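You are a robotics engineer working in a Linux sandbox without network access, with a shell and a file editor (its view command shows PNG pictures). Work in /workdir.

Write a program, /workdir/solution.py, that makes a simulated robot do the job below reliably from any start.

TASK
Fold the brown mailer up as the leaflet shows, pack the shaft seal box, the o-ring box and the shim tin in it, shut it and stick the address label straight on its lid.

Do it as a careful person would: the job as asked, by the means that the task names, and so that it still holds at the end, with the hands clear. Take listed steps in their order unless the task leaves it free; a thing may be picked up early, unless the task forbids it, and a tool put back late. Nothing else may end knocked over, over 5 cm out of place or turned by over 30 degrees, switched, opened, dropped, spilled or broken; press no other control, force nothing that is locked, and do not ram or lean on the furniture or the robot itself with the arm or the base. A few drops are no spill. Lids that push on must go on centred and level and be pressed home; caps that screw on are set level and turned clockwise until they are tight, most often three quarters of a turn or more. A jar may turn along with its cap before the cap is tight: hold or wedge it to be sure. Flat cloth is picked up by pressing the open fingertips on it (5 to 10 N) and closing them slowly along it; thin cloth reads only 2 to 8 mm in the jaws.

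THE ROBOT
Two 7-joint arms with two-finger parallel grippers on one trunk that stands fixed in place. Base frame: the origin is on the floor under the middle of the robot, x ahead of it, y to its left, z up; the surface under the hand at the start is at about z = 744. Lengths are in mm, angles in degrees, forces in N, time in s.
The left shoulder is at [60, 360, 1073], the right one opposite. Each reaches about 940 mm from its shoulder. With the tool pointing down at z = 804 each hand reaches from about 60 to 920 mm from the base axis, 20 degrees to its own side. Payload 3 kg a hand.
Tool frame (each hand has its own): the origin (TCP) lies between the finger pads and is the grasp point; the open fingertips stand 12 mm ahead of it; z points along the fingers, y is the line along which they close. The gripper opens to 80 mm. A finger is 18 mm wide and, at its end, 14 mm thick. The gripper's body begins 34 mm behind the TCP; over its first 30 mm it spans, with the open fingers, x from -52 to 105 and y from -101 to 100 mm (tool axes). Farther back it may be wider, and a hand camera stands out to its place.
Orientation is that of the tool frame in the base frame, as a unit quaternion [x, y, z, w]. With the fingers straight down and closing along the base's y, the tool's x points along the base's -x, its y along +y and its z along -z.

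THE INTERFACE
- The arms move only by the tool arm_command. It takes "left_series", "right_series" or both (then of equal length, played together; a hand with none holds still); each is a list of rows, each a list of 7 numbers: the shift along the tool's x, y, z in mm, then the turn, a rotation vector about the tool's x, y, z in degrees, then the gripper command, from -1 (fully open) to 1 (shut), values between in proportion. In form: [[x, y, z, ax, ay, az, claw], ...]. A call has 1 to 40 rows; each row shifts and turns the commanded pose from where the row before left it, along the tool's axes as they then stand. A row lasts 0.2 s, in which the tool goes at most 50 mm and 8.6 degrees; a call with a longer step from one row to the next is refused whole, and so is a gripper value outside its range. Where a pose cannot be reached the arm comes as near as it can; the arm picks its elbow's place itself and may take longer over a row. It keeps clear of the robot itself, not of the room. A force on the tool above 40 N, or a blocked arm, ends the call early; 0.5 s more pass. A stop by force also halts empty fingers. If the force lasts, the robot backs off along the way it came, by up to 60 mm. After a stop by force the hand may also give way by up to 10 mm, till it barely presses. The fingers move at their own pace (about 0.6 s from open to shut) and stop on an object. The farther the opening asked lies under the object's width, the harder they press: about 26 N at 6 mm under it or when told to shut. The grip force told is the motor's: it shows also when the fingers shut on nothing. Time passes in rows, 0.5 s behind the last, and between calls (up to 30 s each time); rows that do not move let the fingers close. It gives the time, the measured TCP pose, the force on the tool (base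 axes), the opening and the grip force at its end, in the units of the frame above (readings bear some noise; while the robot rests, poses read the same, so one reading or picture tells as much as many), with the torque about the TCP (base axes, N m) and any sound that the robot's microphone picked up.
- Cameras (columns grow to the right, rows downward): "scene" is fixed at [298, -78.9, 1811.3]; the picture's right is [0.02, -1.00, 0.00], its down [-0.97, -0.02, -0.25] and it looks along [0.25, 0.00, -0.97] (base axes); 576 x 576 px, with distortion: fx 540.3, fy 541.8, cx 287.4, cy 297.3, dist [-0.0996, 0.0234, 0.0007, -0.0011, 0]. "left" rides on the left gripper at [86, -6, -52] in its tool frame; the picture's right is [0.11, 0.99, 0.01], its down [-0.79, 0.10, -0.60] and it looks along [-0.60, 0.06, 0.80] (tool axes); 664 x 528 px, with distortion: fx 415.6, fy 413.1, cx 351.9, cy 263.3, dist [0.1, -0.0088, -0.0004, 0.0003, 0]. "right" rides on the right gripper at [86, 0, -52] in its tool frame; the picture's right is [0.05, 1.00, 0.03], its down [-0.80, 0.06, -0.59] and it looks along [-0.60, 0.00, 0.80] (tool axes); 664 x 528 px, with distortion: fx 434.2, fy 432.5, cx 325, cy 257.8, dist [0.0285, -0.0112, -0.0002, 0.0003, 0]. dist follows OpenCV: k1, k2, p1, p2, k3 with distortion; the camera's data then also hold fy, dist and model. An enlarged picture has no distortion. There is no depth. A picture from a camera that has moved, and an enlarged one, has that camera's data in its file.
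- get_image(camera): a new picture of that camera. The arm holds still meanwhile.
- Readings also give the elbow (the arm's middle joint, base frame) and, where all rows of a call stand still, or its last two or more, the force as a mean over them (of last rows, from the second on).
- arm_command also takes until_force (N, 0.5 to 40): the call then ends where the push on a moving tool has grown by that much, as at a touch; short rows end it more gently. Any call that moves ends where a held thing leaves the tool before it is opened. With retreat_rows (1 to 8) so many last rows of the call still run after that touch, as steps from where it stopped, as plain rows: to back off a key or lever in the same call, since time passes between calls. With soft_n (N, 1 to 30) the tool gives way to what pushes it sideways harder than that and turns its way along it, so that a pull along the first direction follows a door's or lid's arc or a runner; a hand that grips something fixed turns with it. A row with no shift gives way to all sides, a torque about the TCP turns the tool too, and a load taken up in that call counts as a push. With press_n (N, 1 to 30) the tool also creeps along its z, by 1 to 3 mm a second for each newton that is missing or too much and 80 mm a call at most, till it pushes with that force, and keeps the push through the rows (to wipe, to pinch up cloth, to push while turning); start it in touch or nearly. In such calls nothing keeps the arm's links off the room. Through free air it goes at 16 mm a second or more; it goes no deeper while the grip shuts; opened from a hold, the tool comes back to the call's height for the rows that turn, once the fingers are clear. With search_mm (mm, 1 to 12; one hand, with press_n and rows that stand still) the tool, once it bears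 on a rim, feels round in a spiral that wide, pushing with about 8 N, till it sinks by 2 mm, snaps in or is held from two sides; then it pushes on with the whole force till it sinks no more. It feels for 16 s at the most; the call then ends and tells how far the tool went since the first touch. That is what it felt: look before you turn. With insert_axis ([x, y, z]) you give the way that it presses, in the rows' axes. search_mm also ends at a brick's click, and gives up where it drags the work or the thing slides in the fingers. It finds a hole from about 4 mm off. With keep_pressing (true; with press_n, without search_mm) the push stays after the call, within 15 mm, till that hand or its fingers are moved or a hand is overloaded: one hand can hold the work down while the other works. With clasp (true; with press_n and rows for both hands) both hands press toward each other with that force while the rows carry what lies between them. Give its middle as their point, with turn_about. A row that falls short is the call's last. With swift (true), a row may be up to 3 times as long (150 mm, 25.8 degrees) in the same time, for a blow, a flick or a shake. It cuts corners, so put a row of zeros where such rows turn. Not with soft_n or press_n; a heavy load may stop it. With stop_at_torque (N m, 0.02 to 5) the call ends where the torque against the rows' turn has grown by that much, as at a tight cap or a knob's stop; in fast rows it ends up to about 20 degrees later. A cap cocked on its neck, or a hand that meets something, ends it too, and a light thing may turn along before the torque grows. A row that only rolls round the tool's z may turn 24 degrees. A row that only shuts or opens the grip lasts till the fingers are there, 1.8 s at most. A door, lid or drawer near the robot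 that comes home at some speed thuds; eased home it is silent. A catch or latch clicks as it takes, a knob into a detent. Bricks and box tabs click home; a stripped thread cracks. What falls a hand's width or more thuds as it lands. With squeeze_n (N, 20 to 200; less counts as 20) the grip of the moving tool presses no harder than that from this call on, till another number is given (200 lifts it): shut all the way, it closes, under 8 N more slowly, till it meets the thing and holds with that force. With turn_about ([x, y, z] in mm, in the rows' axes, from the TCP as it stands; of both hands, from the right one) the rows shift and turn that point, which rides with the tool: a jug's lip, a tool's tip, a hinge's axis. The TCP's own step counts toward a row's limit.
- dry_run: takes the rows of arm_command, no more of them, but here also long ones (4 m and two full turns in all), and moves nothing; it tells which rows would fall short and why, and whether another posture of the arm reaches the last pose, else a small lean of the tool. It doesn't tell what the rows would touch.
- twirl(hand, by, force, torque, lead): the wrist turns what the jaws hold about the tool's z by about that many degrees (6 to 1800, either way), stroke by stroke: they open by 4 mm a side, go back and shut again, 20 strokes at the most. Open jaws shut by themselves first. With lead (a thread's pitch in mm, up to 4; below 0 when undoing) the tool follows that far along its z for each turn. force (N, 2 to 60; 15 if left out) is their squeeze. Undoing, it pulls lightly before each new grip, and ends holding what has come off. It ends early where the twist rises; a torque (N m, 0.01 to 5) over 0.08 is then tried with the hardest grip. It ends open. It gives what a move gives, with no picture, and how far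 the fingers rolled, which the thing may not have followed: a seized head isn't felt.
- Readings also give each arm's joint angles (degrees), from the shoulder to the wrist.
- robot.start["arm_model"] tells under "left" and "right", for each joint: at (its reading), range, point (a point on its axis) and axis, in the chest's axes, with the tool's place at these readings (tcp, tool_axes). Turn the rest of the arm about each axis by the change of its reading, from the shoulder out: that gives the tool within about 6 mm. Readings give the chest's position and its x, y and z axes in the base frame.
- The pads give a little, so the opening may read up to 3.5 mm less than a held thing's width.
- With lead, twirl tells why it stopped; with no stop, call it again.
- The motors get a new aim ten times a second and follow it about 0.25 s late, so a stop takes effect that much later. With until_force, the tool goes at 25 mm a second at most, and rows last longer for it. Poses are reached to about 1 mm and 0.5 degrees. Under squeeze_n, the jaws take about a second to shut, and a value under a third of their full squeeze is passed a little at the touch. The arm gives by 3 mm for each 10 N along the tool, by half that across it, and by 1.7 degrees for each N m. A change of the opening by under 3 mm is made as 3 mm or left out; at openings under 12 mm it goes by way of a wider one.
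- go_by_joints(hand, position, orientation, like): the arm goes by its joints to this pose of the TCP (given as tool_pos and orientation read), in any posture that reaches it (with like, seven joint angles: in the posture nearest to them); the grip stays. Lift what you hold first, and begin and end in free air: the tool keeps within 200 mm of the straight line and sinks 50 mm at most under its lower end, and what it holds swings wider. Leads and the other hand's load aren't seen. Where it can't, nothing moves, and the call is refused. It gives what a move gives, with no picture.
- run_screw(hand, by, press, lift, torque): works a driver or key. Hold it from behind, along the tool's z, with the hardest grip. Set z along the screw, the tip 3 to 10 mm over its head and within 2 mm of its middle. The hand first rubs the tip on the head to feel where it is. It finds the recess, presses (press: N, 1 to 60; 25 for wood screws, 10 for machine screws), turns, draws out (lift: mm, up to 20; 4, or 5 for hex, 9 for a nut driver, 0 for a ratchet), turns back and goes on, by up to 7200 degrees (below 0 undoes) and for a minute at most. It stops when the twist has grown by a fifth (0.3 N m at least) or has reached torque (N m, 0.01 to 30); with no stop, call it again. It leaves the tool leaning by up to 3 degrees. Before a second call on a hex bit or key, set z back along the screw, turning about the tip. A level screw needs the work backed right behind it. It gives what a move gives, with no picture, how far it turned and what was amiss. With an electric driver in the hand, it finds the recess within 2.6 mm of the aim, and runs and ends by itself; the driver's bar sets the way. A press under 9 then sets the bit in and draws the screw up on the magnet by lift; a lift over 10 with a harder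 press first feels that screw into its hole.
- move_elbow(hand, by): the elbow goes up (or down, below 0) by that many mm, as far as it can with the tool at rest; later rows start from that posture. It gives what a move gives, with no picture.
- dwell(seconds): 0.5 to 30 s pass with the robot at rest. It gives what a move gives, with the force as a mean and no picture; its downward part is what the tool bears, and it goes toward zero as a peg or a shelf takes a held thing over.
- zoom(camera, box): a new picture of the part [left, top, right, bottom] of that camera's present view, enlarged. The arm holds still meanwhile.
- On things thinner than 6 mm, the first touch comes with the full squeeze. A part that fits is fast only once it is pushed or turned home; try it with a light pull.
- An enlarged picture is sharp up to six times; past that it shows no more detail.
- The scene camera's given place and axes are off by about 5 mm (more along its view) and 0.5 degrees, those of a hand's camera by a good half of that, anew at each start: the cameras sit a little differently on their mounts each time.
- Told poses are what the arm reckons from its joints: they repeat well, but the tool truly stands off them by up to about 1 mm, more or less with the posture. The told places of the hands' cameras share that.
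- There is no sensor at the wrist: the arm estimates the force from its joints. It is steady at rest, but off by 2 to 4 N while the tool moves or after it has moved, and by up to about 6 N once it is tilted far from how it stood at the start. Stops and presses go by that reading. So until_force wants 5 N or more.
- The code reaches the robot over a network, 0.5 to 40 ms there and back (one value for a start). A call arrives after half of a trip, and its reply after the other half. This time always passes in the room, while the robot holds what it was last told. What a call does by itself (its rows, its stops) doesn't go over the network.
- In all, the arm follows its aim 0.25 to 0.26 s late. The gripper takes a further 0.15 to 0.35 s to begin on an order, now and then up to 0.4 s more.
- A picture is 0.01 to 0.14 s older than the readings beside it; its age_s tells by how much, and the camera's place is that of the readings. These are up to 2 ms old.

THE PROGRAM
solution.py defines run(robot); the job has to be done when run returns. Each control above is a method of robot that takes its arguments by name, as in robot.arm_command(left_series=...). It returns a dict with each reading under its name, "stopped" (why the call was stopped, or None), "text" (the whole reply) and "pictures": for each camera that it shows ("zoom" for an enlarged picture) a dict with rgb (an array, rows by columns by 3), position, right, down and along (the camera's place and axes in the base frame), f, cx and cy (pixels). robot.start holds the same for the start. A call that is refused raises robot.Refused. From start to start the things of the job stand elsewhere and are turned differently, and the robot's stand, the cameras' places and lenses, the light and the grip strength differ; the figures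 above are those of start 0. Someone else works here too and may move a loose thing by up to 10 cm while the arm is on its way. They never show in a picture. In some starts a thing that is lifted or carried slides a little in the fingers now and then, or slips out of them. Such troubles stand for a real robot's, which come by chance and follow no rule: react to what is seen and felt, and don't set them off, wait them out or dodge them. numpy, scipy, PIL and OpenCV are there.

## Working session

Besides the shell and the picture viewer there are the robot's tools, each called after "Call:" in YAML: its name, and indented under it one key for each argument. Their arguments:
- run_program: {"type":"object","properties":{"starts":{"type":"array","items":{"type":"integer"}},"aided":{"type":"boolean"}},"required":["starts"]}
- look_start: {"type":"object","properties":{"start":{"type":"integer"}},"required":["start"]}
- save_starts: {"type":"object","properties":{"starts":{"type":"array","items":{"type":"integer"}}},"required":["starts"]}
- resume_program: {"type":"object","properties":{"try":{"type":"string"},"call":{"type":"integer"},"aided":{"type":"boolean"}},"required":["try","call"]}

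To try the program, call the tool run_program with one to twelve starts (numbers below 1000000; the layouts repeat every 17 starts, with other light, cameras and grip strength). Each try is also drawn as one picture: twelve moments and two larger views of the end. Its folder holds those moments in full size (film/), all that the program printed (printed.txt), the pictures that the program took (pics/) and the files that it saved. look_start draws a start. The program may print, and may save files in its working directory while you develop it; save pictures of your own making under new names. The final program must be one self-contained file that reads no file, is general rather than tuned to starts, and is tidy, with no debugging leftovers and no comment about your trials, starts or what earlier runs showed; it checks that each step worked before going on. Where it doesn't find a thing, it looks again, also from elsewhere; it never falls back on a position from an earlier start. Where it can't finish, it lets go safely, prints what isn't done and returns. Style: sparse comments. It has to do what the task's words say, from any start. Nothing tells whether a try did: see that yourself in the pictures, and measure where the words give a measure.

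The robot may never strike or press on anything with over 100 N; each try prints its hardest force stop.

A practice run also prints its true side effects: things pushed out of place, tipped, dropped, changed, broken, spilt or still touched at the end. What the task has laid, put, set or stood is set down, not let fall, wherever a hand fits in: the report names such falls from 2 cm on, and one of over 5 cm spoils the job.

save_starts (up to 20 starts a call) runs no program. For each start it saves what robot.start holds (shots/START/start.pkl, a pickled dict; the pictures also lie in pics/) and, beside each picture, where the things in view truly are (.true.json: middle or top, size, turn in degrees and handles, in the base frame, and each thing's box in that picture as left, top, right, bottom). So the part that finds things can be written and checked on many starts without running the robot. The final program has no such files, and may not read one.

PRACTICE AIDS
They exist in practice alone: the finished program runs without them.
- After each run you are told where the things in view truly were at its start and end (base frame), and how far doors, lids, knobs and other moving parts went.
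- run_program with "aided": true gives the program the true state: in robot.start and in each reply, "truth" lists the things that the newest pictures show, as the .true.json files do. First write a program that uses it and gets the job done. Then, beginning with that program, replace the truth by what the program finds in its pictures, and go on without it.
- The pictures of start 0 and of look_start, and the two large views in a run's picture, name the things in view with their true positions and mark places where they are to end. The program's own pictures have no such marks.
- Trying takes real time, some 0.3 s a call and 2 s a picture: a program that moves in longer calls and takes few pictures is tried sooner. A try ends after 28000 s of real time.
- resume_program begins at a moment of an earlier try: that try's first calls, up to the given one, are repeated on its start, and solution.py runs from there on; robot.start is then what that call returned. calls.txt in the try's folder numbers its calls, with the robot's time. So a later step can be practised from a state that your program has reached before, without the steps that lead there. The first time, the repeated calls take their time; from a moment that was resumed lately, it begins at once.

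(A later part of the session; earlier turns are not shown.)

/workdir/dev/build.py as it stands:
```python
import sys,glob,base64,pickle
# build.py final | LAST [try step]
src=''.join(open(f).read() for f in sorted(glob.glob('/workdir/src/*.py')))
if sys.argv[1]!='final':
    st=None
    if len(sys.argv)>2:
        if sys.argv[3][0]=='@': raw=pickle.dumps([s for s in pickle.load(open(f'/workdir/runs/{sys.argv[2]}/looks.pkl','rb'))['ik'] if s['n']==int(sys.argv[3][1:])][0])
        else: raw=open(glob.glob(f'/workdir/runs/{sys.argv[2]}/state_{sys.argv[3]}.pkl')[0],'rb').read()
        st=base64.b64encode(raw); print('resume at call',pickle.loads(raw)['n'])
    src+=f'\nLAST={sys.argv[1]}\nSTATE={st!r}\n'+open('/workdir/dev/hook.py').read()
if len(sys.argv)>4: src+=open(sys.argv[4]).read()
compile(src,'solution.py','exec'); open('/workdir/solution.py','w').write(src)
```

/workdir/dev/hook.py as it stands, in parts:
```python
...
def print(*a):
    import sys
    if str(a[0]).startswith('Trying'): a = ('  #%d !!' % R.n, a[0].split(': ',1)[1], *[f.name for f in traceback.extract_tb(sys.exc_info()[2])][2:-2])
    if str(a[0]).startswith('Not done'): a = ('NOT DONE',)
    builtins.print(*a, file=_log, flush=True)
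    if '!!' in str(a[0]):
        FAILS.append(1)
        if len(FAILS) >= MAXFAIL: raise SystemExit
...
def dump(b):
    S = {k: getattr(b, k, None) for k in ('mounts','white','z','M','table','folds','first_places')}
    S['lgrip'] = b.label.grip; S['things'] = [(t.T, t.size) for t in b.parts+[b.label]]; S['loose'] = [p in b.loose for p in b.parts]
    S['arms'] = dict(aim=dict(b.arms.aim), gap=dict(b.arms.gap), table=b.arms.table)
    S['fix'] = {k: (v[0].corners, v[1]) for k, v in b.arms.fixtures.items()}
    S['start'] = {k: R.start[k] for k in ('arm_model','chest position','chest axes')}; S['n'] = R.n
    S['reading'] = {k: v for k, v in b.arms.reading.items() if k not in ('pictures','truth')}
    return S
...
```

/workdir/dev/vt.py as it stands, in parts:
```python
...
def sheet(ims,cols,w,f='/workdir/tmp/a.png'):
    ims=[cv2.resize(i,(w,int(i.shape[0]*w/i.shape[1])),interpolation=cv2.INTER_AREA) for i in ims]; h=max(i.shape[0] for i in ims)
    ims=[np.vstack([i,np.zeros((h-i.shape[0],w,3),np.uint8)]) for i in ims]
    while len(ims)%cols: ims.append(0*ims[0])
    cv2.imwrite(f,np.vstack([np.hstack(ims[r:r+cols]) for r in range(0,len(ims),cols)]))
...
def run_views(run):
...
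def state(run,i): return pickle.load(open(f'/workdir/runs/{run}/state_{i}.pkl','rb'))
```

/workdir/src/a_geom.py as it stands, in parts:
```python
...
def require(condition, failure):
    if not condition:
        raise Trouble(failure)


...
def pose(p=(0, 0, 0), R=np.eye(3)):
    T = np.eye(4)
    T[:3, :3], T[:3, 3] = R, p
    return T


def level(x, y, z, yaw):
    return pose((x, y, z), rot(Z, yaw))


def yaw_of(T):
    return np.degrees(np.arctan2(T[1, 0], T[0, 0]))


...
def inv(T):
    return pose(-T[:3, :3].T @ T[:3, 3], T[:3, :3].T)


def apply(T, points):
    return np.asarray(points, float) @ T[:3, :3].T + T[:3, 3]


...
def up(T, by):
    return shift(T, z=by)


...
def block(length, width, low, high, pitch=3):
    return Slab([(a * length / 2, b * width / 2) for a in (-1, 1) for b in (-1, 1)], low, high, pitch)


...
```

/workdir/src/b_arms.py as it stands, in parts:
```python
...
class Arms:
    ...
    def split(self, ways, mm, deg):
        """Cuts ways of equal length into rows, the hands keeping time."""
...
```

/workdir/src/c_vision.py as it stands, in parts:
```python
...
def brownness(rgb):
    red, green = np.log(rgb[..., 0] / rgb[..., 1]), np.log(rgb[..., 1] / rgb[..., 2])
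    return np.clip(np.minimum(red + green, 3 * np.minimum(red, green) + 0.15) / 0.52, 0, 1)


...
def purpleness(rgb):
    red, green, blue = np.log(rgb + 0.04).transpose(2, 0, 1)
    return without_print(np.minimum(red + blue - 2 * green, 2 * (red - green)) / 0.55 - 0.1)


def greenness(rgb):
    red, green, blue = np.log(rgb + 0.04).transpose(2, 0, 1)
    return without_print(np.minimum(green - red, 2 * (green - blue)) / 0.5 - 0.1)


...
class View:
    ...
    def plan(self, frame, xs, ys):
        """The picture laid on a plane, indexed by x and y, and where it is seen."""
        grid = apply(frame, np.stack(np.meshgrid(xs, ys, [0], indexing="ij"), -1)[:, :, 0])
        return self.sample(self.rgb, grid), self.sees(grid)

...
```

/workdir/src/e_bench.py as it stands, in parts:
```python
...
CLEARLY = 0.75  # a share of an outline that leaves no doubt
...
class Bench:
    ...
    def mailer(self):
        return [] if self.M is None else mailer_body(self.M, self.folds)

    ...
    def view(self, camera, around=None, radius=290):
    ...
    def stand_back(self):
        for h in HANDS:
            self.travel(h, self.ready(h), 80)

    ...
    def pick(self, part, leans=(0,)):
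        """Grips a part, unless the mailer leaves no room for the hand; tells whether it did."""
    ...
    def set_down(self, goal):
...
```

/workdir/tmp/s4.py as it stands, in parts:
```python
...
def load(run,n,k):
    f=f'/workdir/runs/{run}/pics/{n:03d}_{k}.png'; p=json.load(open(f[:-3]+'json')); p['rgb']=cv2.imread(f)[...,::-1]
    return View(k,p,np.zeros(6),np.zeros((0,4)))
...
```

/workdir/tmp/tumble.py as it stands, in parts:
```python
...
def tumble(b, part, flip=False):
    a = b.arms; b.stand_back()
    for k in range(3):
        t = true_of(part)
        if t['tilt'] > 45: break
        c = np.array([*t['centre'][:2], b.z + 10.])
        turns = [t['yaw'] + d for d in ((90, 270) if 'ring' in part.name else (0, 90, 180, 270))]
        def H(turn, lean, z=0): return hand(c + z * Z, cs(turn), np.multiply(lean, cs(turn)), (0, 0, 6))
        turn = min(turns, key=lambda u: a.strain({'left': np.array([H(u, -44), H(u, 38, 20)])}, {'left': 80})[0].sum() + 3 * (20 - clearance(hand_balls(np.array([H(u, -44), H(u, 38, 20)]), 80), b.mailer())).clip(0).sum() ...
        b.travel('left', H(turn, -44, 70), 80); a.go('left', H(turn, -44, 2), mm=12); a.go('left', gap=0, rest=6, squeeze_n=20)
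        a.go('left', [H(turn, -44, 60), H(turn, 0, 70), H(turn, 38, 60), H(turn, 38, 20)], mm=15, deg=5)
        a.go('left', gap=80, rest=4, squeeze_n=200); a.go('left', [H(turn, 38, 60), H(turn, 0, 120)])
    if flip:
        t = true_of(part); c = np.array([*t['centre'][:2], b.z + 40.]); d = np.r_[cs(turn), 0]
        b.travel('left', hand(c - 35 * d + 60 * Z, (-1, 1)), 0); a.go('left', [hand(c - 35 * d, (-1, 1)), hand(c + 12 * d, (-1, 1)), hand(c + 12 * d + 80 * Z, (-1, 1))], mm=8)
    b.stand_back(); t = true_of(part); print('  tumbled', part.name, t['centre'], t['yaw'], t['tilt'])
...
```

Call:
resume_program:
  try: "124_start1038"
  call: 493
  aided: true

```text
start 1038: the program ran to its end; ended at 871 s after 53 calls; force stops 0; side effects: none; picture: runs/131_start1038/film.png
truly, at the start (base frame, mm): brown mailer middle [491.0, 109.0, 738.0], turned -174.0 degrees; shaft seal box middle [460.0, 314.0, 746.0], turned 170.0 degrees; brown mailer inside top [492.0, 105.0, 740.0], turned -174.0 degrees; o-ring box middle [638.0, 330.0, 746.0], turned -61.0 degrees; shim tin middle [386.0, 312.0, 746.0], turned -145.0 degrees; address label middle [342.0, -312.0, 812.0], turned -103.0 degrees; brown mailer left lid wing middle [615.0, -59.0, 738.0], turned to 0.0 degrees (shut 90.0, open 0.0); mailer leaflet middle [875.0, -53.0, 870.0], turned -98.0 degrees; brown mailer left back ear middle [616.0, 33.0, 738.0], turned to 0.0 degrees (shut 90.0, open 0.0); brown mailer lid middle [511.0, -70.0, 738.0], turned to -0.0 degrees (shut 90.0, open 0.0); brown mailer left wall top middle [650.0, 126.0, 738.0], turned to 0.0 degrees (shut 90.0, open 0.0); brown mailer left outer wall middle [615.0, 122.0, 738.0], turned to -0.0 degrees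 (shut 90.0, open 0.0); brown mailer back wall middle [501.0, 19.0, 738.0], turned to -0.0 degrees (shut 90.0, open 0.0); brown mailer left inner wall middle [684.0, 130.0, 738.0], turned to 0.0 degrees (shut 90.0, open 0.0); brown mailer tuck flap middle [520.0, -154.0, 738.0], turned to -0.0 degrees (shut 90.0, open 0.0); brown mailer right front ear middle [366.0, 185.0, 738.0], turned to -0.0 degrees (shut 90.0, open 0.0)
truly, at the end (base frame, mm): brown mailer middle [591.0, 71.0, 738.0], turned -90.0 degrees; shaft seal box middle [620.0, 100.0, 767.0], turned 179.0 degrees; brown mailer inside top [595.0, 70.0, 740.0], turned -90.0 degrees; o-ring box middle [781.0, 580.0, 746.0], turned -61.0 degrees; shim tin middle [521.0, 520.0, 746.0], turned -145.0 degrees; address label middle [342.0, -312.0, 812.0], turned -103.0 degrees; blue work t-shirt middle [574.0, 719.0, 778.0], its own corners (two of the hem, then the upper outer ends) [[440.0, 726.0, 739.0], [581.0, 735.0, 738.0], [471.0, 624.0, 741.0], [497.0, 781.0, 738.0]], the middle of its top edge [702.0, 679.0, 745.0], 13% lying open; brown mailer right wall top middle [591.0, -20.0, 802.0], turned to 81.6 degrees (shut 90.0, open 0.0); brown mailer right lid wing middle [700.0, -11.0, 840.0], turned to 91.7 degrees (shut 90.0, open 0.0); brown mailer right outer wall middle [591.0, -23.0, 770.0], turned to 89.6 degrees (shut 90.0, open 0.0); brown mailer right inner wall middle [591.0, -16.0, 772.0], turned to 97.7 degrees (shut 90.0, open 0.0); brown mailer right front ear middle [558.0, -19.0, 769.0], turned to 89.5 degrees (shut 90.0, open 0.0); brown mailer right back ear middle [624.0, -20.0, 769.0], turned to 89.5 degrees (shut 90.0, open 0.0); label feeder middle [382.0, -321.0, 774.0], turned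 -103.0 degrees; brown mailer left lid wing middle [701.0, 153.0, 839.0], turned to 86.9 degrees (shut 90.0, open 0.0); brown mailer tuck flap middle [759.0, 70.0, 860.0], turned to 78.1 degrees (shut 90.0, open 0.0)
truly, parts that move: brown mailer left lid wing turns from 90 (shut) to 0 (open) degrees: 0 at the start, -0.6 to 149.2 on the way, 86.9 at the end; brown mailer left back ear turns from 90 (shut) to 0 (open) degrees: 0 at the start, -37.4 to 149.6 on the way, 89.5 at the end; brown mailer lid turns from 90 (shut) to 0 (open) degrees: -0 at the start, -117.3 to 16.9 on the way, -73.9 at the end; brown mailer left wall top turns from 90 (shut) to 0 (open) degrees: 0 at the start, 0 to 98.5 on the way, 89.2 at the end; brown mailer left outer wall turns from 90 (shut) to 0 (open) degrees: -0 at the start, -0 to 90.4 on the way, 89.6 at the end; brown mailer back wall turns from 90 (shut) to 0 (open) degrees: -0 at the start, -0 to 150.6 on the way, 89.4 at the end; brown mailer left inner wall turns from 90 (shut) to 0 (open) degrees: 0 at the start, 0 to 103.5 on the way, 90.2 at the end; brown mailer tuck flap turns from 90 (shut) to 0 (open) degrees: -0 at the start, -0.2 to 133.3 on the way, 78.1 at the end
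```

```bash
cd /workdir && d=$(ls -d runs/* | tail -1); echo $d; cat $d/log.txt
```

```text
runs/131_start1038
  tumbled shaft seal box [642.0, 542.0, 764.0] 169.0 90
[8] #514 t813 
  #517 find shaft seal box 1.0 err (-1,0,-1,0) size (-1,-36,33)
  #517 found shaft seal box guise 1 1.00 (641,542,169) [53.1 18.1 52.5]
  #533 find shaft seal box 0.9024390243902439 err (0,1,-1,0) size (-1,-36,33)
  #533 found shaft seal box guise 1 0.90 (620,101,-1) [53.4 18.1 52. ]
  #541 SHORT [('left', '(-28,74,51,26,-39,118,-9)', 'row 14: the arm is stretched; short by 12.0 mm and 4.0 degrees)')]
  #543 SHORT [('left', '(-27,75,45,27,-34,116,-8)', 'row 15: the arm is stretched; short by 9.0 mm and 2.0 degrees)')]
  #546 SHORT [('left', '(-26,75,45,26,-34,116,-9)', 'row 1: the arm is stretched; short by 10.0 mm and 3.0 degrees)')]
.py", line 1468, in travel
    self.travel(h, goal, gap, mm, tries - 1)
    ~~~~~~~~~~~^^^^^^^^^^^^^^^^^^^^^^^^^^^^^
  File "solution.py", line 1468, in travel
    self.travel(h, goal, gap, mm, tries - 1)
    ~~~~~~~~~~~^^^^^^^^^^^^^^^^^^^^^^^^^^^^^
  File "solution.py", line 1464, in travel
    arms.go(h, arms.choose(h, ways, max(gap, arms.gap[h]), body), gap=gap, mm=mm)
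    ~~~~~~~^^^^^^^^^^^^^^^^^^^^^^^^^^^^^^^^^^^^^^^^^^^^^^^^^^^^^^^^^^^^^^^^^^^^^^
  File "solution.py", line 439, in go
    self.move({h: np.reshape(way, (-1, 4, 4))}, **how)
    ~~~~~~~~~^^^^^^^^^^^^^^^^^^^^^^^^^^^^^^^^^^^^^^^^^
  File "solution.py", line 387, in move
    count = min([self.prepare(h, path[:40]) for h, path in paths.items()])
                 ~~~~~~~~~~~~^^^^^^^^^^^^^^
  File "solution.py", line 408, in prepare
    raise OutOfReach("a pose is out of reach")
<run_path>.OutOfReach: a pose is out of reach

end #546 t871 cpu 10 real 143
```

```bash
cd /workdir && python3 - <<'EOF'
s=open('tmp/tumble.py').read()
s=s.replace("    a = b.arms; b.stand_back()\n","    a = b.arms; was = part.T; b.pick(part); b.set_down(level(620, 380, b.z, yaw_of(part.T))); part.T = was; b.stand_back()\n")
open('tmp/tumble.py','w').write(s)
EOF
(cat tmp/tumble.py; echo "TUMBLE={'shaft seal box':False,'o-ring box':False,'shim tin':False}") > tmp/x.py; python3 dev/build.py 13 124_start1038 8 tmp/x.py
```

```text
resume at call 493
```

Call:
resume_program:
  try: "124_start1038"
  call: 493
  aided: true

```text
start 1038: the program ran to its end; ended at 2328 s after 952 calls; force stops 0; side effects: none; picture: runs/132_start1038/film.png
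truly, at the start (base frame, mm): brown mailer middle [491.0, 109.0, 738.0], turned -174.0 degrees; shaft seal box middle [460.0, 314.0, 746.0], turned 170.0 degrees; brown mailer inside top [492.0, 105.0, 740.0], turned -174.0 degrees; o-ring box middle [638.0, 330.0, 746.0], turned -61.0 degrees; shim tin middle [386.0, 312.0, 746.0], turned -145.0 degrees; address label middle [342.0, -312.0, 812.0], turned -103.0 degrees; brown mailer left lid wing middle [615.0, -59.0, 738.0], turned to 0.0 degrees (shut 90.0, open 0.0); mailer leaflet middle [875.0, -53.0, 870.0], turned -98.0 degrees; brown mailer left back ear middle [616.0, 33.0, 738.0], turned to 0.0 degrees (shut 90.0, open 0.0); brown mailer lid middle [511.0, -70.0, 738.0], turned to -0.0 degrees (shut 90.0, open 0.0); brown mailer left wall top middle [650.0, 126.0, 738.0], turned to 0.0 degrees (shut 90.0, open 0.0); brown mailer left outer wall middle [615.0, 122.0, 738.0], turned to -0.0 degrees (shut 90.0, open 0.0); brown mailer back wall middle [501.0, 19.0, 738.0], turned to -0.0 degrees (shut 90.0, open 0.0); brown mailer left inner wall middle [684.0, 130.0, 738.0], turned to 0.0 degrees (shut 90.0, open 0.0); brown mailer tuck flap middle [520.0, -154.0, 738.0], turned to -0.0 degrees (shut 90.0, open 0.0); brown mailer right front ear middle [366.0, 185.0, 738.0], turned to -0.0 degrees (shut 90.0, open 0.0)
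truly, at the end (base frame, mm): brown mailer middle [601.0, 72.0, 738.0], turned -94.0 degrees; shaft seal box middle [633.0, 99.0, 767.0], turned -113.0 degrees; brown mailer inside top [605.0, 72.0, 740.0], turned -94.0 degrees; o-ring box middle [595.0, 44.0, 763.0], turned -4.0 degrees; shim tin middle [582.0, 100.0, 764.0], turned -178.0 degrees; address label middle [342.0, -312.0, 812.0], turned -103.0 degrees; brown mailer left wall top middle [606.0, 162.0, 801.0], turned to 90.7 degrees (shut 90.0, open 0.0); brown mailer right lid wing middle [705.0, -16.0, 840.0], turned to 91.7 degrees (shut 90.0, open 0.0); brown mailer left lid wing middle [715.0, 148.0, 840.0], turned to 86.9 degrees (shut 90.0, open 0.0); brown mailer right wall top middle [595.0, -18.0, 802.0], turned to 81.6 degrees (shut 90.0, open 0.0); brown mailer left outer wall middle [607.0, 165.0, 770.0], turned to 89.6 degrees (shut 90.0, open 0.0); brown mailer left front ear middle [574.0, 164.0, 769.0], turned to 89.5 degrees (shut 90.0, open 0.0); brown mailer left inner wall middle [606.0, 158.0, 770.0], turned to 88.6 degrees (shut 90.0, open 0.0); brown mailer right outer wall middle [595.0, -21.0, 770.0], turned to 89.6 degrees (shut 90.0, open 0.0); brown mailer left back ear middle [639.0, 160.0, 769.0], turned to 89.5 degrees (shut 90.0, open 0.0); brown mailer right inner wall middle [595.0, -14.0, 772.0], turned to 97.7 degrees (shut 90.0, open 0.0)
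truly, parts that move: brown mailer left lid wing turns from 90 (shut) to 0 (open) degrees: 0 at the start, 0 to 86.9 on the way, 86.9 at the end; brown mailer left back ear turns from 90 (shut) to 0 (open) degrees: 0 at the start, 0 to 89.5 on the way, 89.5 at the end; brown mailer lid turns from 90 (shut) to 0 (open) degrees: -0 at the start, -73.9 to -0 on the way, -73.3 at the end; brown mailer left wall top turns from 90 (shut) to 0 (open) degrees: 0 at the start, 0 to 90.7 on the way, 90.7 at the end; brown mailer left outer wall turns from 90 (shut) to 0 (open) degrees: -0 at the start, -0 to 90 on the way, 89.6 at the end; brown mailer back wall turns from 90 (shut) to 0 (open) degrees: -0 at the start, -0 to 89.4 on the way, 89.4 at the end; brown mailer left inner wall turns from 90 (shut) to 0 (open) degrees: 0 at the start, 0 to 90.2 on the way, 88.6 at the end; brown mailer tuck flap turns from 90 (shut) to 0 (open) degrees: -0 at the start, -0 to 78.1 on the way, 78.1 at the end
```

```bash
cd /workdir && d=$(ls -d runs/* | tail -1); echo $d; cat $d/log.txt | grep -v " find "
```

```text
runs/132_start1038
  #498 found shaft seal box guise 0 1.00 (640,541,80) [53.2 52.5 18.2]
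  #514 STOP row 6 (left hand): the held thing left the tool
  tumbled shaft seal box [621.0, 383.0, 764.0] -12.0 90
[8] #541 t856 
  #548 found shaft seal box guise 0 0.84 (632,381,78) [52.7 42.  17.7]
  #550 found shaft seal box guise 1 1.00 (621,383,78) [53.2 18.1 52.6]
  #566 found shaft seal box guise 1 0.71 (622,101,-0) [53.4 17.6 51.5]
  #573 found o-ring box guise 0 1.00 (781,581,119) [69.3 44.8 17.1]
  tumbled o-ring box [620.0, 381.0, 760.0] -61.0 90
[9] #600 t935 
  #633 found o-ring box guise 1 1.00 (619,381,119) [69.  17.3 45.1]
  #635 found o-ring box guise 1 1.00 (619,382,120) [68.  17.8 45.2]
  #650 found o-ring box guise 1 0.95 (587,41,-0) [70.3 15.4 43.9]
  #656 found shim tin guise 0 1.00 (521,521,-0) [47. 47. 17.]
  tumbled shim tin [619.0, 382.0, 761.0] -153.0 87
[10] #684 t1054 
  #715 found shim tin guise 2 1.00 (618,383,125) [47.  16.3 46.3]
  #717 found shim tin guise 2 1.00 (618,382,124) [47.  17.2 46.6]
  #732 look 0.90 ERR[ 0.3 -1.7 -0.1] t0 moved(-0,3,-0)
  #735 !! the shim tin is not in the mailer
  #761 found shim tin guise 2 0.57 (554,98,-1) [47.  16.4 46.9]
  #781 found shim tin guise 2 0.75 (283,205,176) [47.  16.8 46.7]
  #814 found shim tin guise 2 0.59 (568,99,-0) [47.  16.5 46.8]
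  #836 found shim tin guise 2 0.68 (282,206,3) [47.  16.9 46.8]
  #866 !! the shim tin is not gripped put_in
  #891 found shim tin guise 2 0.62 (555,98,-1) [47.  16.4 46.9]
  #916 found shim tin guise 2 0.67 (556,97,0) [47.  16.3 46.8]
  #939 found shim tin guise 2 0.67 (282,204,-0) [47.  16.9 46.8]
  #972 found shim tin guise 2 0.70 (282,203,-1) [47.  16.9 46.8]
  #999 !! a pose is out of reach put_in pick go
  #1024 found shim tin guise 2 0.55 (555,98,-1) [47.  16.5 46.9]
  #1049 found shim tin guise 2 0.59 (568,98,-2) [47.  16.5 46.8]
  #1066 found shim tin guise 2 0.73 (556,98,180) [47.  16.6 46.4]
  #1082 look 0.90 moved(-0,4,-1)
  #1085 !! the shim tin is not in the mailer
  #1104 found shim tin guise 2 0.57 (568,96,-0) [47.  16.3 46.8]
  #1123 found shim tin guise 2 0.54 (293,325,144) [47.  16.9 46.9]
  #1131 found shim tin guise 2 0.57 (569,96,-0) [47.  16.3 46.7]
  #1160 found shim tin guise 2 0.55 (569,96,-1) [47.  16.4 46.8]
  #1181 found shim tin guise 2 0.54 (282,203,7) [47.  16.9 46.8]
  #1187 found shim tin guise 2 0.61 (569,97,0) [47.  16.3 46.8]
  #1217 look 0.91 ERR[-0.  -2.   0.4] t0 moved(-1,7,-2)
  #1220 !! the shim tin is not in the mailer
  #1235 found shim tin guise 2 0.73 (282,204,6) [47.  16.9 46.7]
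  #1272 found shim tin guise 2 0.57 (576,97,-2) [47.  16.4 46.8]
  #1296 found shim tin guise 2 0.67 (282,206,2) [47.  16.9 46.8]
  #1325 found shim tin guise 2 0.62 (282,203,5) [47.  16.9 46.8]
  #1359 !! the shim tin is not gripped put_in
  #1384 found shim tin guise 2 0.55 (575,97,-2) [47.  16.4 46.8]
  #1405 found shim tin guise 2 0.54 (292,324,146) [47.  17.  47.1]
  #1411 found shim tin guise 2 0.57 (589,96,176) [47.  16.5 46.8]
  #1423 found shim tin guise 2 0.76 (581,97,-2) [47.  16.6 46.5]
  #1443 !! the shim tin is not in the mailer
NOT DONE
end #1445 t2328 cpu 261 real 1330
```

```bash
cd /workdir && cat > tmp/z4.py <<'EOF'
exec(open('/workdir/dev/vt.py').read())
import os
rows=[]
for f in sorted(glob.glob('/workdir/runs/*/state_8.pkl')):
    run=f.split('/')[-2]
    if int(run[:3])<100 or not os.path.exists(f'/workdir/runs/{run}/looks.pkl'): continue
    V,d=run_views(run); n8=state(run,8)['n']
    n11=state(run,11)['n'] if os.path.exists(f'/workdir/runs/{run}/state_11.pkl') else 1e9
    views={v['n']:v for v in d['views']}
    for L in d['looks']:
        v=views.get(L['n'])
        if not(n8<L['n']<n11) or v is None or v['camera']!='left' or not v.get('truth'): continue
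        w=V[L['n']]; M=L['result'][0]
        rgb,seen=w.plan(up(M,18),np.arange(-84,85),np.arange(-56,57))
        for name,cols in (('shaft seal box',[purpleness]),('o-ring box',[greenness]),('shim tin',[steeliness,tinness])):
            p=apply(inv(M),v['truth'][name]['centre']); inside=abs(p[0])<85 and abs(p[1])<58
            rows.append((name,inside,[int((seen&(c(rgb)>t)).sum()) for c in cols for t in (0.5,0.7)]+[int((seen&(np.max([brownness(rgb),purpleness(rgb),greenness(rgb)],0)<0.5)).sum())],run,L['n']))
pickle.dump(rows,open('/workdir/tmp/z4.pkl','wb'))
for name in ('shaft seal box','o-ring box','shim tin'):
    for inside in (False,True):
        a=np.array([r[2] for r in rows if r[0]==name and r[1]==inside])
        if len(a): print(name,inside,len(a),*[np.percentile(a,q,axis=0).astype(int) for q in (0,5,50,95,100)])
for r in rows:
    if r[3][:3] in('129','132') and r[0]=='shim tin': print(r)
EOF
OMP_NUM_THREADS=1 python3 tmp/z4.py
```

```text
shaft seal box False 28 [0 0 6] [ 0  0 24] [  0   0 222] [  4   0 313] [ 94  42 366]
shaft seal box True 155 [0 0 0] [1400 1246   14] [2536 2493  257] [3061 3015 2261] [ 3214  3135 10643]
o-ring box False 38 [0 0 0] [0 0 6] [ 0  0 27] [ 0  0 63] [ 1230  1143 10643]
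o-ring box True 145 [0 0 0] [2454 2371  171] [2931 2841  285] [3415 3336 2252] [3484 3424 4306]
shim tin False 122 [   0    0 2923    0    0] [    0     0 15707     0    12] [    0     0 16502     0   198] [    0     0 19097   222   341] [   37     0 19097  4010 10643]
shim tin True 61 [  199    92 13922     0   939] [  223   137 15166     0  1109] [  314   242 15830  1009  2038] [  592   552 16664  1259  2429] [ 1637  1610 16807  1533  2483]
('shim tin', np.False_, [0, 0, 5872, 0, 10643], '129_start830001', 484)
('shim tin', np.False_, [0, 0, 19097, 0, 0], '129_start830001', 525)
('shim tin', np.True_, [1637, 1610, 13922, 0, 2084], '129_start830001', 568)
('shim tin', np.False_, [0, 0, 2923, 0, 0], '132_start1038', 566)
('shim tin', np.False_, [0, 0, 4306, 4010, 4306], '132_start1038', 650)
('shim tin', np.True_, [577, 495, 16807, 0, 939], '132_start1038', 732)
('shim tin', np.True_, [597, 554, 16708, 0, 1059], '132_start1038', 1082)
('shim tin', np.True_, [592, 552, 16664, 0, 1009], '132_start1038', 1217)
('shim tin', np.True_, [594, 560, 16704, 0, 1109], '132_start1038', 1440)
```

```bash
cd /workdir && cat > tmp/z5.py <<'EOF'
exec(open('/workdir/dev/vt.py').read())
rows=pickle.load(open('/workdir/tmp/z4.pkl','rb')); ims=[]; done=set()
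for r in rows:
    if (r[1] and r[2][0]<(900 if r[0]!='shim tin' else 200)) or (not r[1] and r[2][0]>30) or r[4]==732 and r[3][:3]=='132':
        print(r)
        if r[3:] in done: continue
        done.add(r[3:]); im=cv2.imread(run_views(r[3])[0][r[4]].file); cv2.putText(im,'%s %d'%r[3:],(5,30),0,1,(0,255,255),2); ims.append(im)
sheet(ims[:10],5,300)
EOF
OMP_NUM_THREADS=1 python3 tmp/z5.py
```

```text
('shaft seal box', np.False_, [94, 42, 214], '102_start195', 471)
('shim tin', np.False_, [37, 0, 15399, 0, 227], '119_start830000', 527)
('shim tin', np.True_, [199, 92, 16171, 940, 1786], '123_start1000', 542)
('shaft seal box', np.True_, [0, 0, 10643], '129_start830001', 484)
('o-ring box', np.False_, [1230, 1143, 10643], '129_start830001', 484)
('shaft seal box', np.True_, [0, 0, 0], '129_start830001', 525)
('o-ring box', np.True_, [0, 0, 0], '129_start830001', 525)
('shaft seal box', np.True_, [0, 0, 0], '132_start1038', 566)
('shaft seal box', np.True_, [0, 0, 4306], '132_start1038', 650)
('o-ring box', np.True_, [0, 0, 4306], '132_start1038', 650)
('shaft seal box', np.True_, [1426, 1193, 939], '132_start1038', 732)
('o-ring box', np.True_, [1627, 1576, 939], '132_start1038', 732)
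('shim tin', np.True_, [577, 495, 16807, 0, 939], '132_start1038', 732)
```

View /workdir/tmp/a.png

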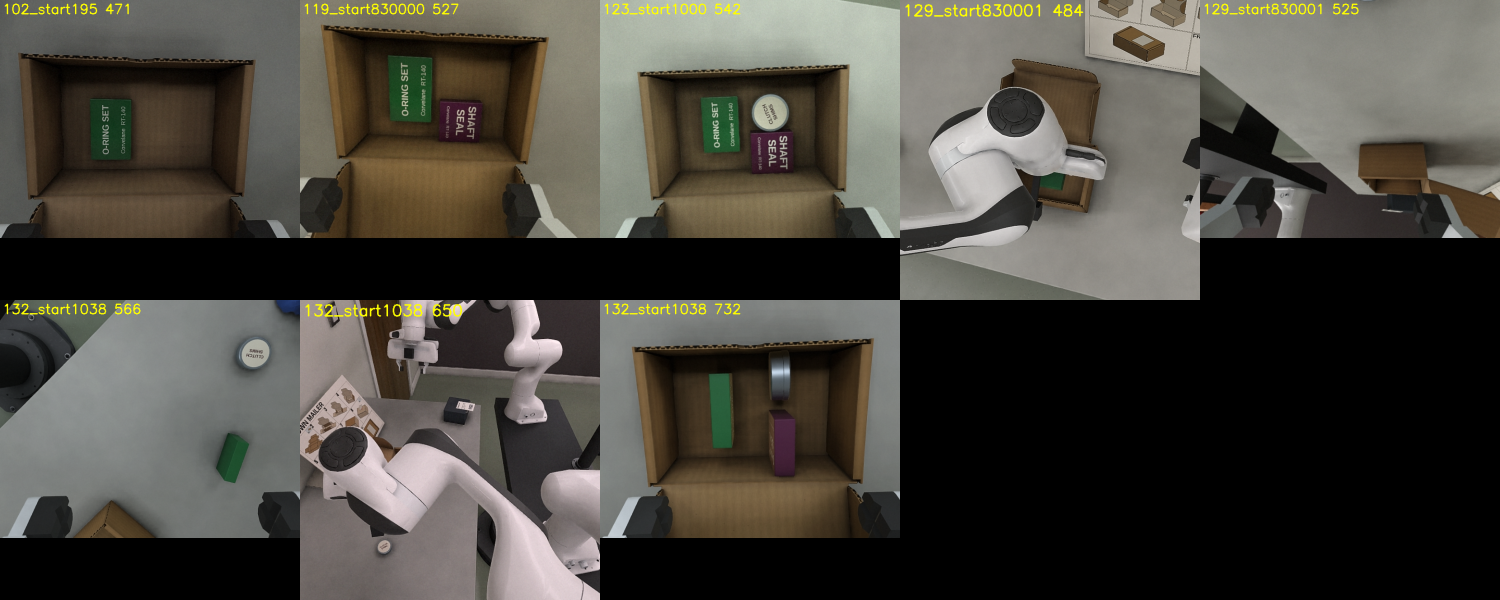

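```bash
cd /workdir && dev/ed <<'EOF'
@@@
        Tells the share of its outline that is seen, or 0 if that is nowhere above `least`.
        If it may have `tumbled`, a clear sighting in another guise counts too.
===
        Tells the share of its outline that is seen, or 0 if that is nowhere above `least`.
        If it may have `tumbled`, every guise is tried; an unusual one has to be seen clearly.
@@@
                if share > max(best, least if guise is self.guise else CLEARLY):
===
                if share > max(best, CLEARLY if guise in self.guises[1:] else least):
@@@
        return self.mailer() + [slab for name, slab in self.arms.fixtures.items() if name in ("leaflet", "feeder")]
===
        """Where no loose thing can be seen: in front of the table, and behind what stands on it."""
        off_table = block(600, 2400, -5, 50, 400), self.table @ pose(-310 * X)
        return [off_table, *self.mailer(),
                *(slab for name, slab in self.arms.fixtures.items() if name in ("leaflet", "feeder"))]
@@@
    require(found and (np.abs(apply(inv(bench.M), part.T[:3, 3])[:2]) < (70, 45)).all(),
            f"the {part.name} is not in the mailer")
===
    rgb, seen = view.plan(up(bench.M, 18), np.arange(-84, 85), np.arange(-56, 57))
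    area = (seen & (part.guises[-1].colour(rgb) > 0.5)).sum()  # shows a part in any attitude
    require(area > 250 or found and (np.abs(apply(inv(bench.M), part.T[:3, 3])[:2]) < (70, 45)).all(),
            f"the {part.name} is not in the mailer")
EOF
python3 dev/build.py 13 124_start1038 8 tmp/x.py && python3 -c "
exec(open('dev/vt.py').read())
print(block(600, 2400, -5, 50, 400).edge.shape)"
```

```text
resume at call 493
(28, 3)
```

Call:
resume_program:
  try: "124_start1038"
  call: 493
  aided: true

```text
start 1038: the program ran to its end; ended at 1294 s after 368 calls; force stops 0; side effects: none; picture: runs/133_start1038/film.png
truly, at the start (base frame, mm): brown mailer middle [491.0, 109.0, 738.0], turned -174.0 degrees; shaft seal box middle [460.0, 314.0, 746.0], turned 170.0 degrees; brown mailer inside top [492.0, 105.0, 740.0], turned -174.0 degrees; o-ring box middle [638.0, 330.0, 746.0], turned -61.0 degrees; shim tin middle [386.0, 312.0, 746.0], turned -145.0 degrees; address label middle [342.0, -312.0, 812.0], turned -103.0 degrees; brown mailer left lid wing middle [615.0, -59.0, 738.0], turned to 0.0 degrees (shut 90.0, open 0.0); mailer leaflet middle [875.0, -53.0, 870.0], turned -98.0 degrees; brown mailer left back ear middle [616.0, 33.0, 738.0], turned to 0.0 degrees (shut 90.0, open 0.0); brown mailer lid middle [511.0, -70.0, 738.0], turned to -0.0 degrees (shut 90.0, open 0.0); brown mailer left wall top middle [650.0, 126.0, 738.0], turned to 0.0 degrees (shut 90.0, open 0.0); brown mailer left outer wall middle [615.0, 122.0, 738.0], turned to -0.0 degrees (shut 90.0, open 0.0); brown mailer back wall middle [501.0, 19.0, 738.0], turned to -0.0 degrees (shut 90.0, open 0.0); brown mailer left inner wall middle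 [684.0, 130.0, 738.0], turned to 0.0 degrees (shut 90.0, open 0.0); brown mailer tuck flap middle [520.0, -154.0, 738.0], turned to -0.0 degrees (shut 90.0, open 0.0); brown mailer right front ear middle [366.0, 185.0, 738.0], turned to -0.0 degrees (shut 90.0, open 0.0)
truly, at the end (base frame, mm): brown mailer middle [528.0, -50.0, 738.0], turned -107.0 degrees; address label middle [520.0, -70.0, 801.0], turned -107.0 degrees; label feeder middle [382.0, -321.0, 774.0], turned -103.0 degrees; brown mailer left wall top middle [553.0, 36.0, 802.0], turned to 88.6 degrees (shut 90.0, open 0.0); brown mailer right wall top middle [502.0, -137.0, 802.0], turned to 81.6 degrees (shut 90.0, open 0.0); brown mailer left outer wall middle [554.0, 40.0, 770.0], turned to 89.6 degrees (shut 90.0, open 0.0); brown mailer left lid wing middle [552.0, 29.0, 776.0], turned to 89.1 degrees (shut 90.0, open 0.0); brown mailer left inner wall middle [552.0, 33.0, 771.0], turned to 90.7 degrees (shut 90.0, open 0.0); brown mailer right outer wall middle [501.0, -140.0, 770.0], turned to 89.6 degrees (shut 90.0, open 0.0); brown mailer right lid wing middle [505.0, -128.0, 776.0], turned to 91.6 degrees (shut 90.0, open 0.0); brown mailer right inner wall middle [503.0, -133.0, 772.0], turned to 97.7 degrees (shut 90.0, open 0.0); brown mailer lid middle [528.0, -50.0, 799.0], turned to 91.3 degrees (shut 90.0, open 0.0); brown mailer front wall middle [471.0, -33.0, 770.0], turned to 89.4 degrees (shut 90.0, open 0.0); brown mailer tuck flap middle [474.0, -34.0, 769.0], turned to 88.3 degrees (shut 90.0, open 0.0); brown mailer back wall middle [584.0, -67.0, 770.0], turned to 91.0 degrees (shut 90.0, open 0.0)
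truly, parts that move: brown mailer left lid wing turns from 90 (shut) to 0 (open) degrees: 0 at the start, 0 to 89.1 on the way, 89.1 at the end; brown mailer left back ear turns from 90 (shut) to 0 (open) degrees: 0 at the start, 0 to 89.6 on the way, 89.5 at the end; brown mailer lid turns from 90 (shut) to 0 (open) degrees: -0 at the start, -77 to 91.5 on the way, 91.3 at the end; brown mailer left wall top turns from 90 (shut) to 0 (open) degrees: 0 at the start, 0 to 89.3 on the way, 88.6 at the end; brown mailer left outer wall turns from 90 (shut) to 0 (open) degrees: -0 at the start, -0 to 90 on the way, 89.6 at the end; brown mailer back wall turns from 90 (shut) to 0 (open) degrees: -0 at the start, -0 to 91.2 on the way, 91 at the end; brown mailer left inner wall turns from 90 (shut) to 0 (open) degrees: 0 at the start, 0 to 91.4 on the way, 90.7 at the end; brown mailer tuck flap turns from 90 (shut) to 0 (open) degrees: -0 at the start, -0 to 127.5 on the way, 88.3 at the end
```

```bash
cd /workdir && d=$(ls -d runs/* | tail -1); echo $d; cat $d/log.txt | grep -v " find "
```

```text
runs/133_start1038
  #498 found shaft seal box guise 0 1.00 (640,541,80) [53.1 52.5 18.2]
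  tumbled shaft seal box [619.0, 383.0, 764.0] -11.0 90
[8] #527 t834 
  #534 found shaft seal box guise 0 0.84 (629,380,79) [53.1 41.7 17.7]
  #536 found shaft seal box guise 1 1.00 (618,382,79) [53.2 18.1 52.6]
  #559 found o-ring box guise 0 1.00 (781,581,119) [69.2 44.7 17.1]
  tumbled o-ring box [620.0, 385.0, 760.0] -62.0 90
[9] #586 t912 
  #619 found o-ring box guise 1 1.00 (620,385,118) [69.  17.2 45.2]
  #621 found o-ring box guise 1 1.00 (620,386,118) [67.9 17.8 45.2]
  #627 heard thud
  #627 STOP row 8 (left hand): the held thing left the tool
While packing, the o-ring box slipped out
  #634 !! the o-ring box is not in the mailer
  #645 found o-ring box guise 1 0.96 (559,286,147) [68.7 17.  44.9]
  #647 found o-ring box guise 1 1.00 (558,285,147) [67.7 17.8 45.3]
  #662 found o-ring box guise 1 0.95 (586,38,-0) [70.3 15.5 44. ]
  #668 found shim tin guise 0 1.00 (521,521,-0) [47.  47.1 17. ]
  tumbled shim tin [619.0, 377.0, 761.0] -110.0 87
[10] #695 t1058 
  #720 found shim tin guise 2 1.00 (619,378,124) [47.  16.4 46.3]
  #722 found shim tin guise 2 0.98 (618,377,124) [47.  17.2 46.5]
[11] #740 t1120 
  #740 route (592,70,-90) -> (530,-50,-105)
  #742 look 0.89 moved(-0,-2,-0)
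  #750 look 0.89 ERR[1.1 2.2 0.2] t0
  #776 look 0.99,0.74,0.99 moved(1,2,-1) L87/91! T90
[12] #779 t1183 
  #788 found address label guise 0 1.00 (343,-311,77) [60.2 85.1  0.2]
  #812 in hand [ -0.8   1.3   0.1  -0.1 -43.3] 0.91 86 -1 10
[13] #831 t1255 
  #851 look 0.99 moved(-1,-2,-1)
  #859 found address label guise 1 1.00 (521,-69,73) [60.  84.8  0.2]
  #859 on lid [ 21.   -1.9 179.6  -2. ] 1.00 192
  label [ 21.   -1.6 179.9] [21.5 -1.8  0. ]
end #861 t1294 cpu 29 real 561
```

```bash
cd /workdir && python3 dev/build.py final && awk 'length>120' solution.py | wc -l && python3 -c "import solution" && cp solution.py tmp/final_134.py && diff tmp/final_125.py solution.py | grep '^>' | cut -c3- | sed -n 1,140p; python3 -m pyflakes solution.py 2>&1 | head
```

```text
0
from collections import namedtuple
def steeliness(rgb):
    """High on the tin's bare metal, which is a little bluer than the table."""
    red, green, blue = np.log(rgb).transpose(2, 0, 1)
    grey = 2 - np.maximum(np.abs(red + blue - 2 * green) / 0.1, (blue - red) / 0.3)
    return np.clip(np.min([(blue - red) / 0.14, grey, (green + 1.2) / 0.3], 0), 0, 1)


CLEARLY = 0.75  # a share of an outline that leaves no doubt


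def cuboid(size, T):
    return [(block(size[0], size[1], 0, size[2]), T)]


def tin_top(size, T):
    return [(disc(0.87 * size[1], -0.2, 0), up(T, size[2]))]


def tin_upturned(size, T):
    return [(disc(size[1], 0, size[2]), T)]


def tin_on_rim(size, T):
    return [(disc(size[2], -size[1] / 2, size[1] / 2), T @ pose(size[2] / 2 * Z, rot(X, 90)))]


class Guise(namedtuple("Guise", "colour outline size spread period")):
    """How a thing looks when it lies on one of its faces; it looks the same after a turn by `period`."""

    def sightings(self, views, around, span, behind, lift):
        """Each likely place: the share of the outline that is seen there, the pose and the size."""
        top = self.size[2] * Z

        def likeliest(point, span, count):
            return search(views[0], self.colour, self.outline(self.size, pose(-top)), point, span,
                          np.arange(0, self.period or 1, 10), 2, 8 if self.period else 4, count)

        for score, guess in likeliest(around + top, span, 5):
            if self.size[2] > self.size[1]:  # a tall outline changes with the place
                (score, guess), = likeliest(guess[:3], (60, 60), 1)
            x, share, count = fit(views, self.colour, lambda x: self.outline(x[4:], level(*x[:4])),
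                                  np.r_[guess[:3] - top, guess[3], self.size], np.r_[9, 9, lift, 15, self.spread],
                                  (8, 5, 3, 2), behind)
            if score > 0.1 and count > 25 and (np.abs(x[4:] - self.size) < 10).all():
                yield share, level(*x[:4]), x[4:]


    """A part or the label: its guises and, once it is found, its size and the pose of the middle of its underside."""
    def __init__(self, name, *guises):
        self.name, self.guises, self.guise = name, guises, guises[0]
        self.T = self.size = self.grip = None
        return [(block(length, width, 0, height, 20) if self.guise.period else disc(width, 0, height), self.T)]
    def find(self, views, around, span, behind=(), lift=0.3, least=0.5, tumbled=False):
        If it may have `tumbled`, every guise is tried; an unusual one has to be seen clearly.
        for guise in [self.guise] + [other for other in self.guises if tumbled and other is not self.guise]:
            for share, T, size in guise.sightings(views, around, span, behind, lift):
                if share > max(best, CLEARLY if guise in self.guises[1:] else least):
                    best, self.guise, self.T, self.size = share, guise, T, size
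                if best > CLEARLY:
                    return best
        self.parts = [Thing("shaft seal box", Guise(purpleness, cuboid, (51, 51, 18), (3, 3, 0.7), 90),
                            Guise(purpleness, cuboid, (51, 18, 51), (3, 1, 2), 180)),
                      Thing("o-ring box", Guise(greenness, cuboid, (69, 45, 17), (4, 3, 0.7), 180),
                            Guise(greenness, cuboid, (69, 17, 45), (4, 1, 2), 180)),
                      Thing("shim tin", Guise(tinness, tin_top, (47, 47, 17), (3, 3, 0.7), 0),
                            Guise(steeliness, tin_upturned, (47, 47, 17), (3, 3, 0.7), 0),
                            Guise(steeliness, tin_on_rim, (47, 17, 47), (3, 1, 2), 180))]
        self.label = Thing("address label", Guise(paleness, cuboid, (60, 85, 0.2), (0.7, 0.7, 0.001), 180))
        """Where no loose thing can be seen: in front of the table, and behind what stands on it."""
        off_table = block(600, 2400, -5, 50, 400), self.table @ pose(-310 * X)
        return [off_table, *self.mailer(),
                *(slab for name, slab in self.arms.fixtures.items() if name in ("leaflet", "feeder"))]
        """Looks for a thing in these views, then in new ones, then on its other faces, until it is clearly seen."""
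        for tumbled, views in zip((False, True), itertools.tee(itertools.chain(views, self.tour()))):
            for view in views:
                best = max(best, thing.find([view], middle, self.SPAN, self.screens(), least=best, tumbled=tumbled))
                if best > CLEARLY:
                    return
        turns = {180: (0, 180), 90: (0, 90, 180, 270), 0: range(0, 360, 20)}[part.guise.period]
        tools = np.array([part.T @ hand(min(part.size[2] - 8, 19) * Z, cs(turn), np.multiply(lean, cs(turn)))
            width = part.size[0 if turn % 180 == 90 else 1]
            if part.find([self.view(h)], was, (170, 170), self.screens(), tumbled=True):
    length = np.sort(seal.size)[1:].mean()
    slots = {seal: (-27, 56.5 - length / 2, 4), rings: (31, -5, 0),
             tin: (-27, 55.5 - length - tin.size[1:].max() / 2, 4)}
    rgb, seen = view.plan(up(bench.M, 18), np.arange(-84, 85), np.arange(-56, 57))
    area = (seen & (part.guises[-1].colour(rgb) > 0.5)).sum()  # shows a part in any attitude
    require(area > 250 or found and (np.abs(apply(inv(bench.M), part.T[:3, 3])[:2]) < (70, 45)).all(),
        return cuboid(bench.label.size, root @ pose(R=rot(X, x[4])) @ level(*x[:4]) @ pose(28.5 * Y))
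        return cuboid(label.size, bench.M @ hinge(59 * Y + 63 * Z, X, -x[3]) @ level(x[0], x[1], 64.5, x[2]))
    top, label.guise = apply(bench.M, (LABEL_X, 0, 64.5)), label.guise._replace(colour=whiteness)
    """Tries a step until it works, or the same thing has gone wrong four times."""
    while len(troubles) < 12 and all(troubles.count(trouble) < 4 for trouble in troubles):
python3.13: No module named pyflakes
```

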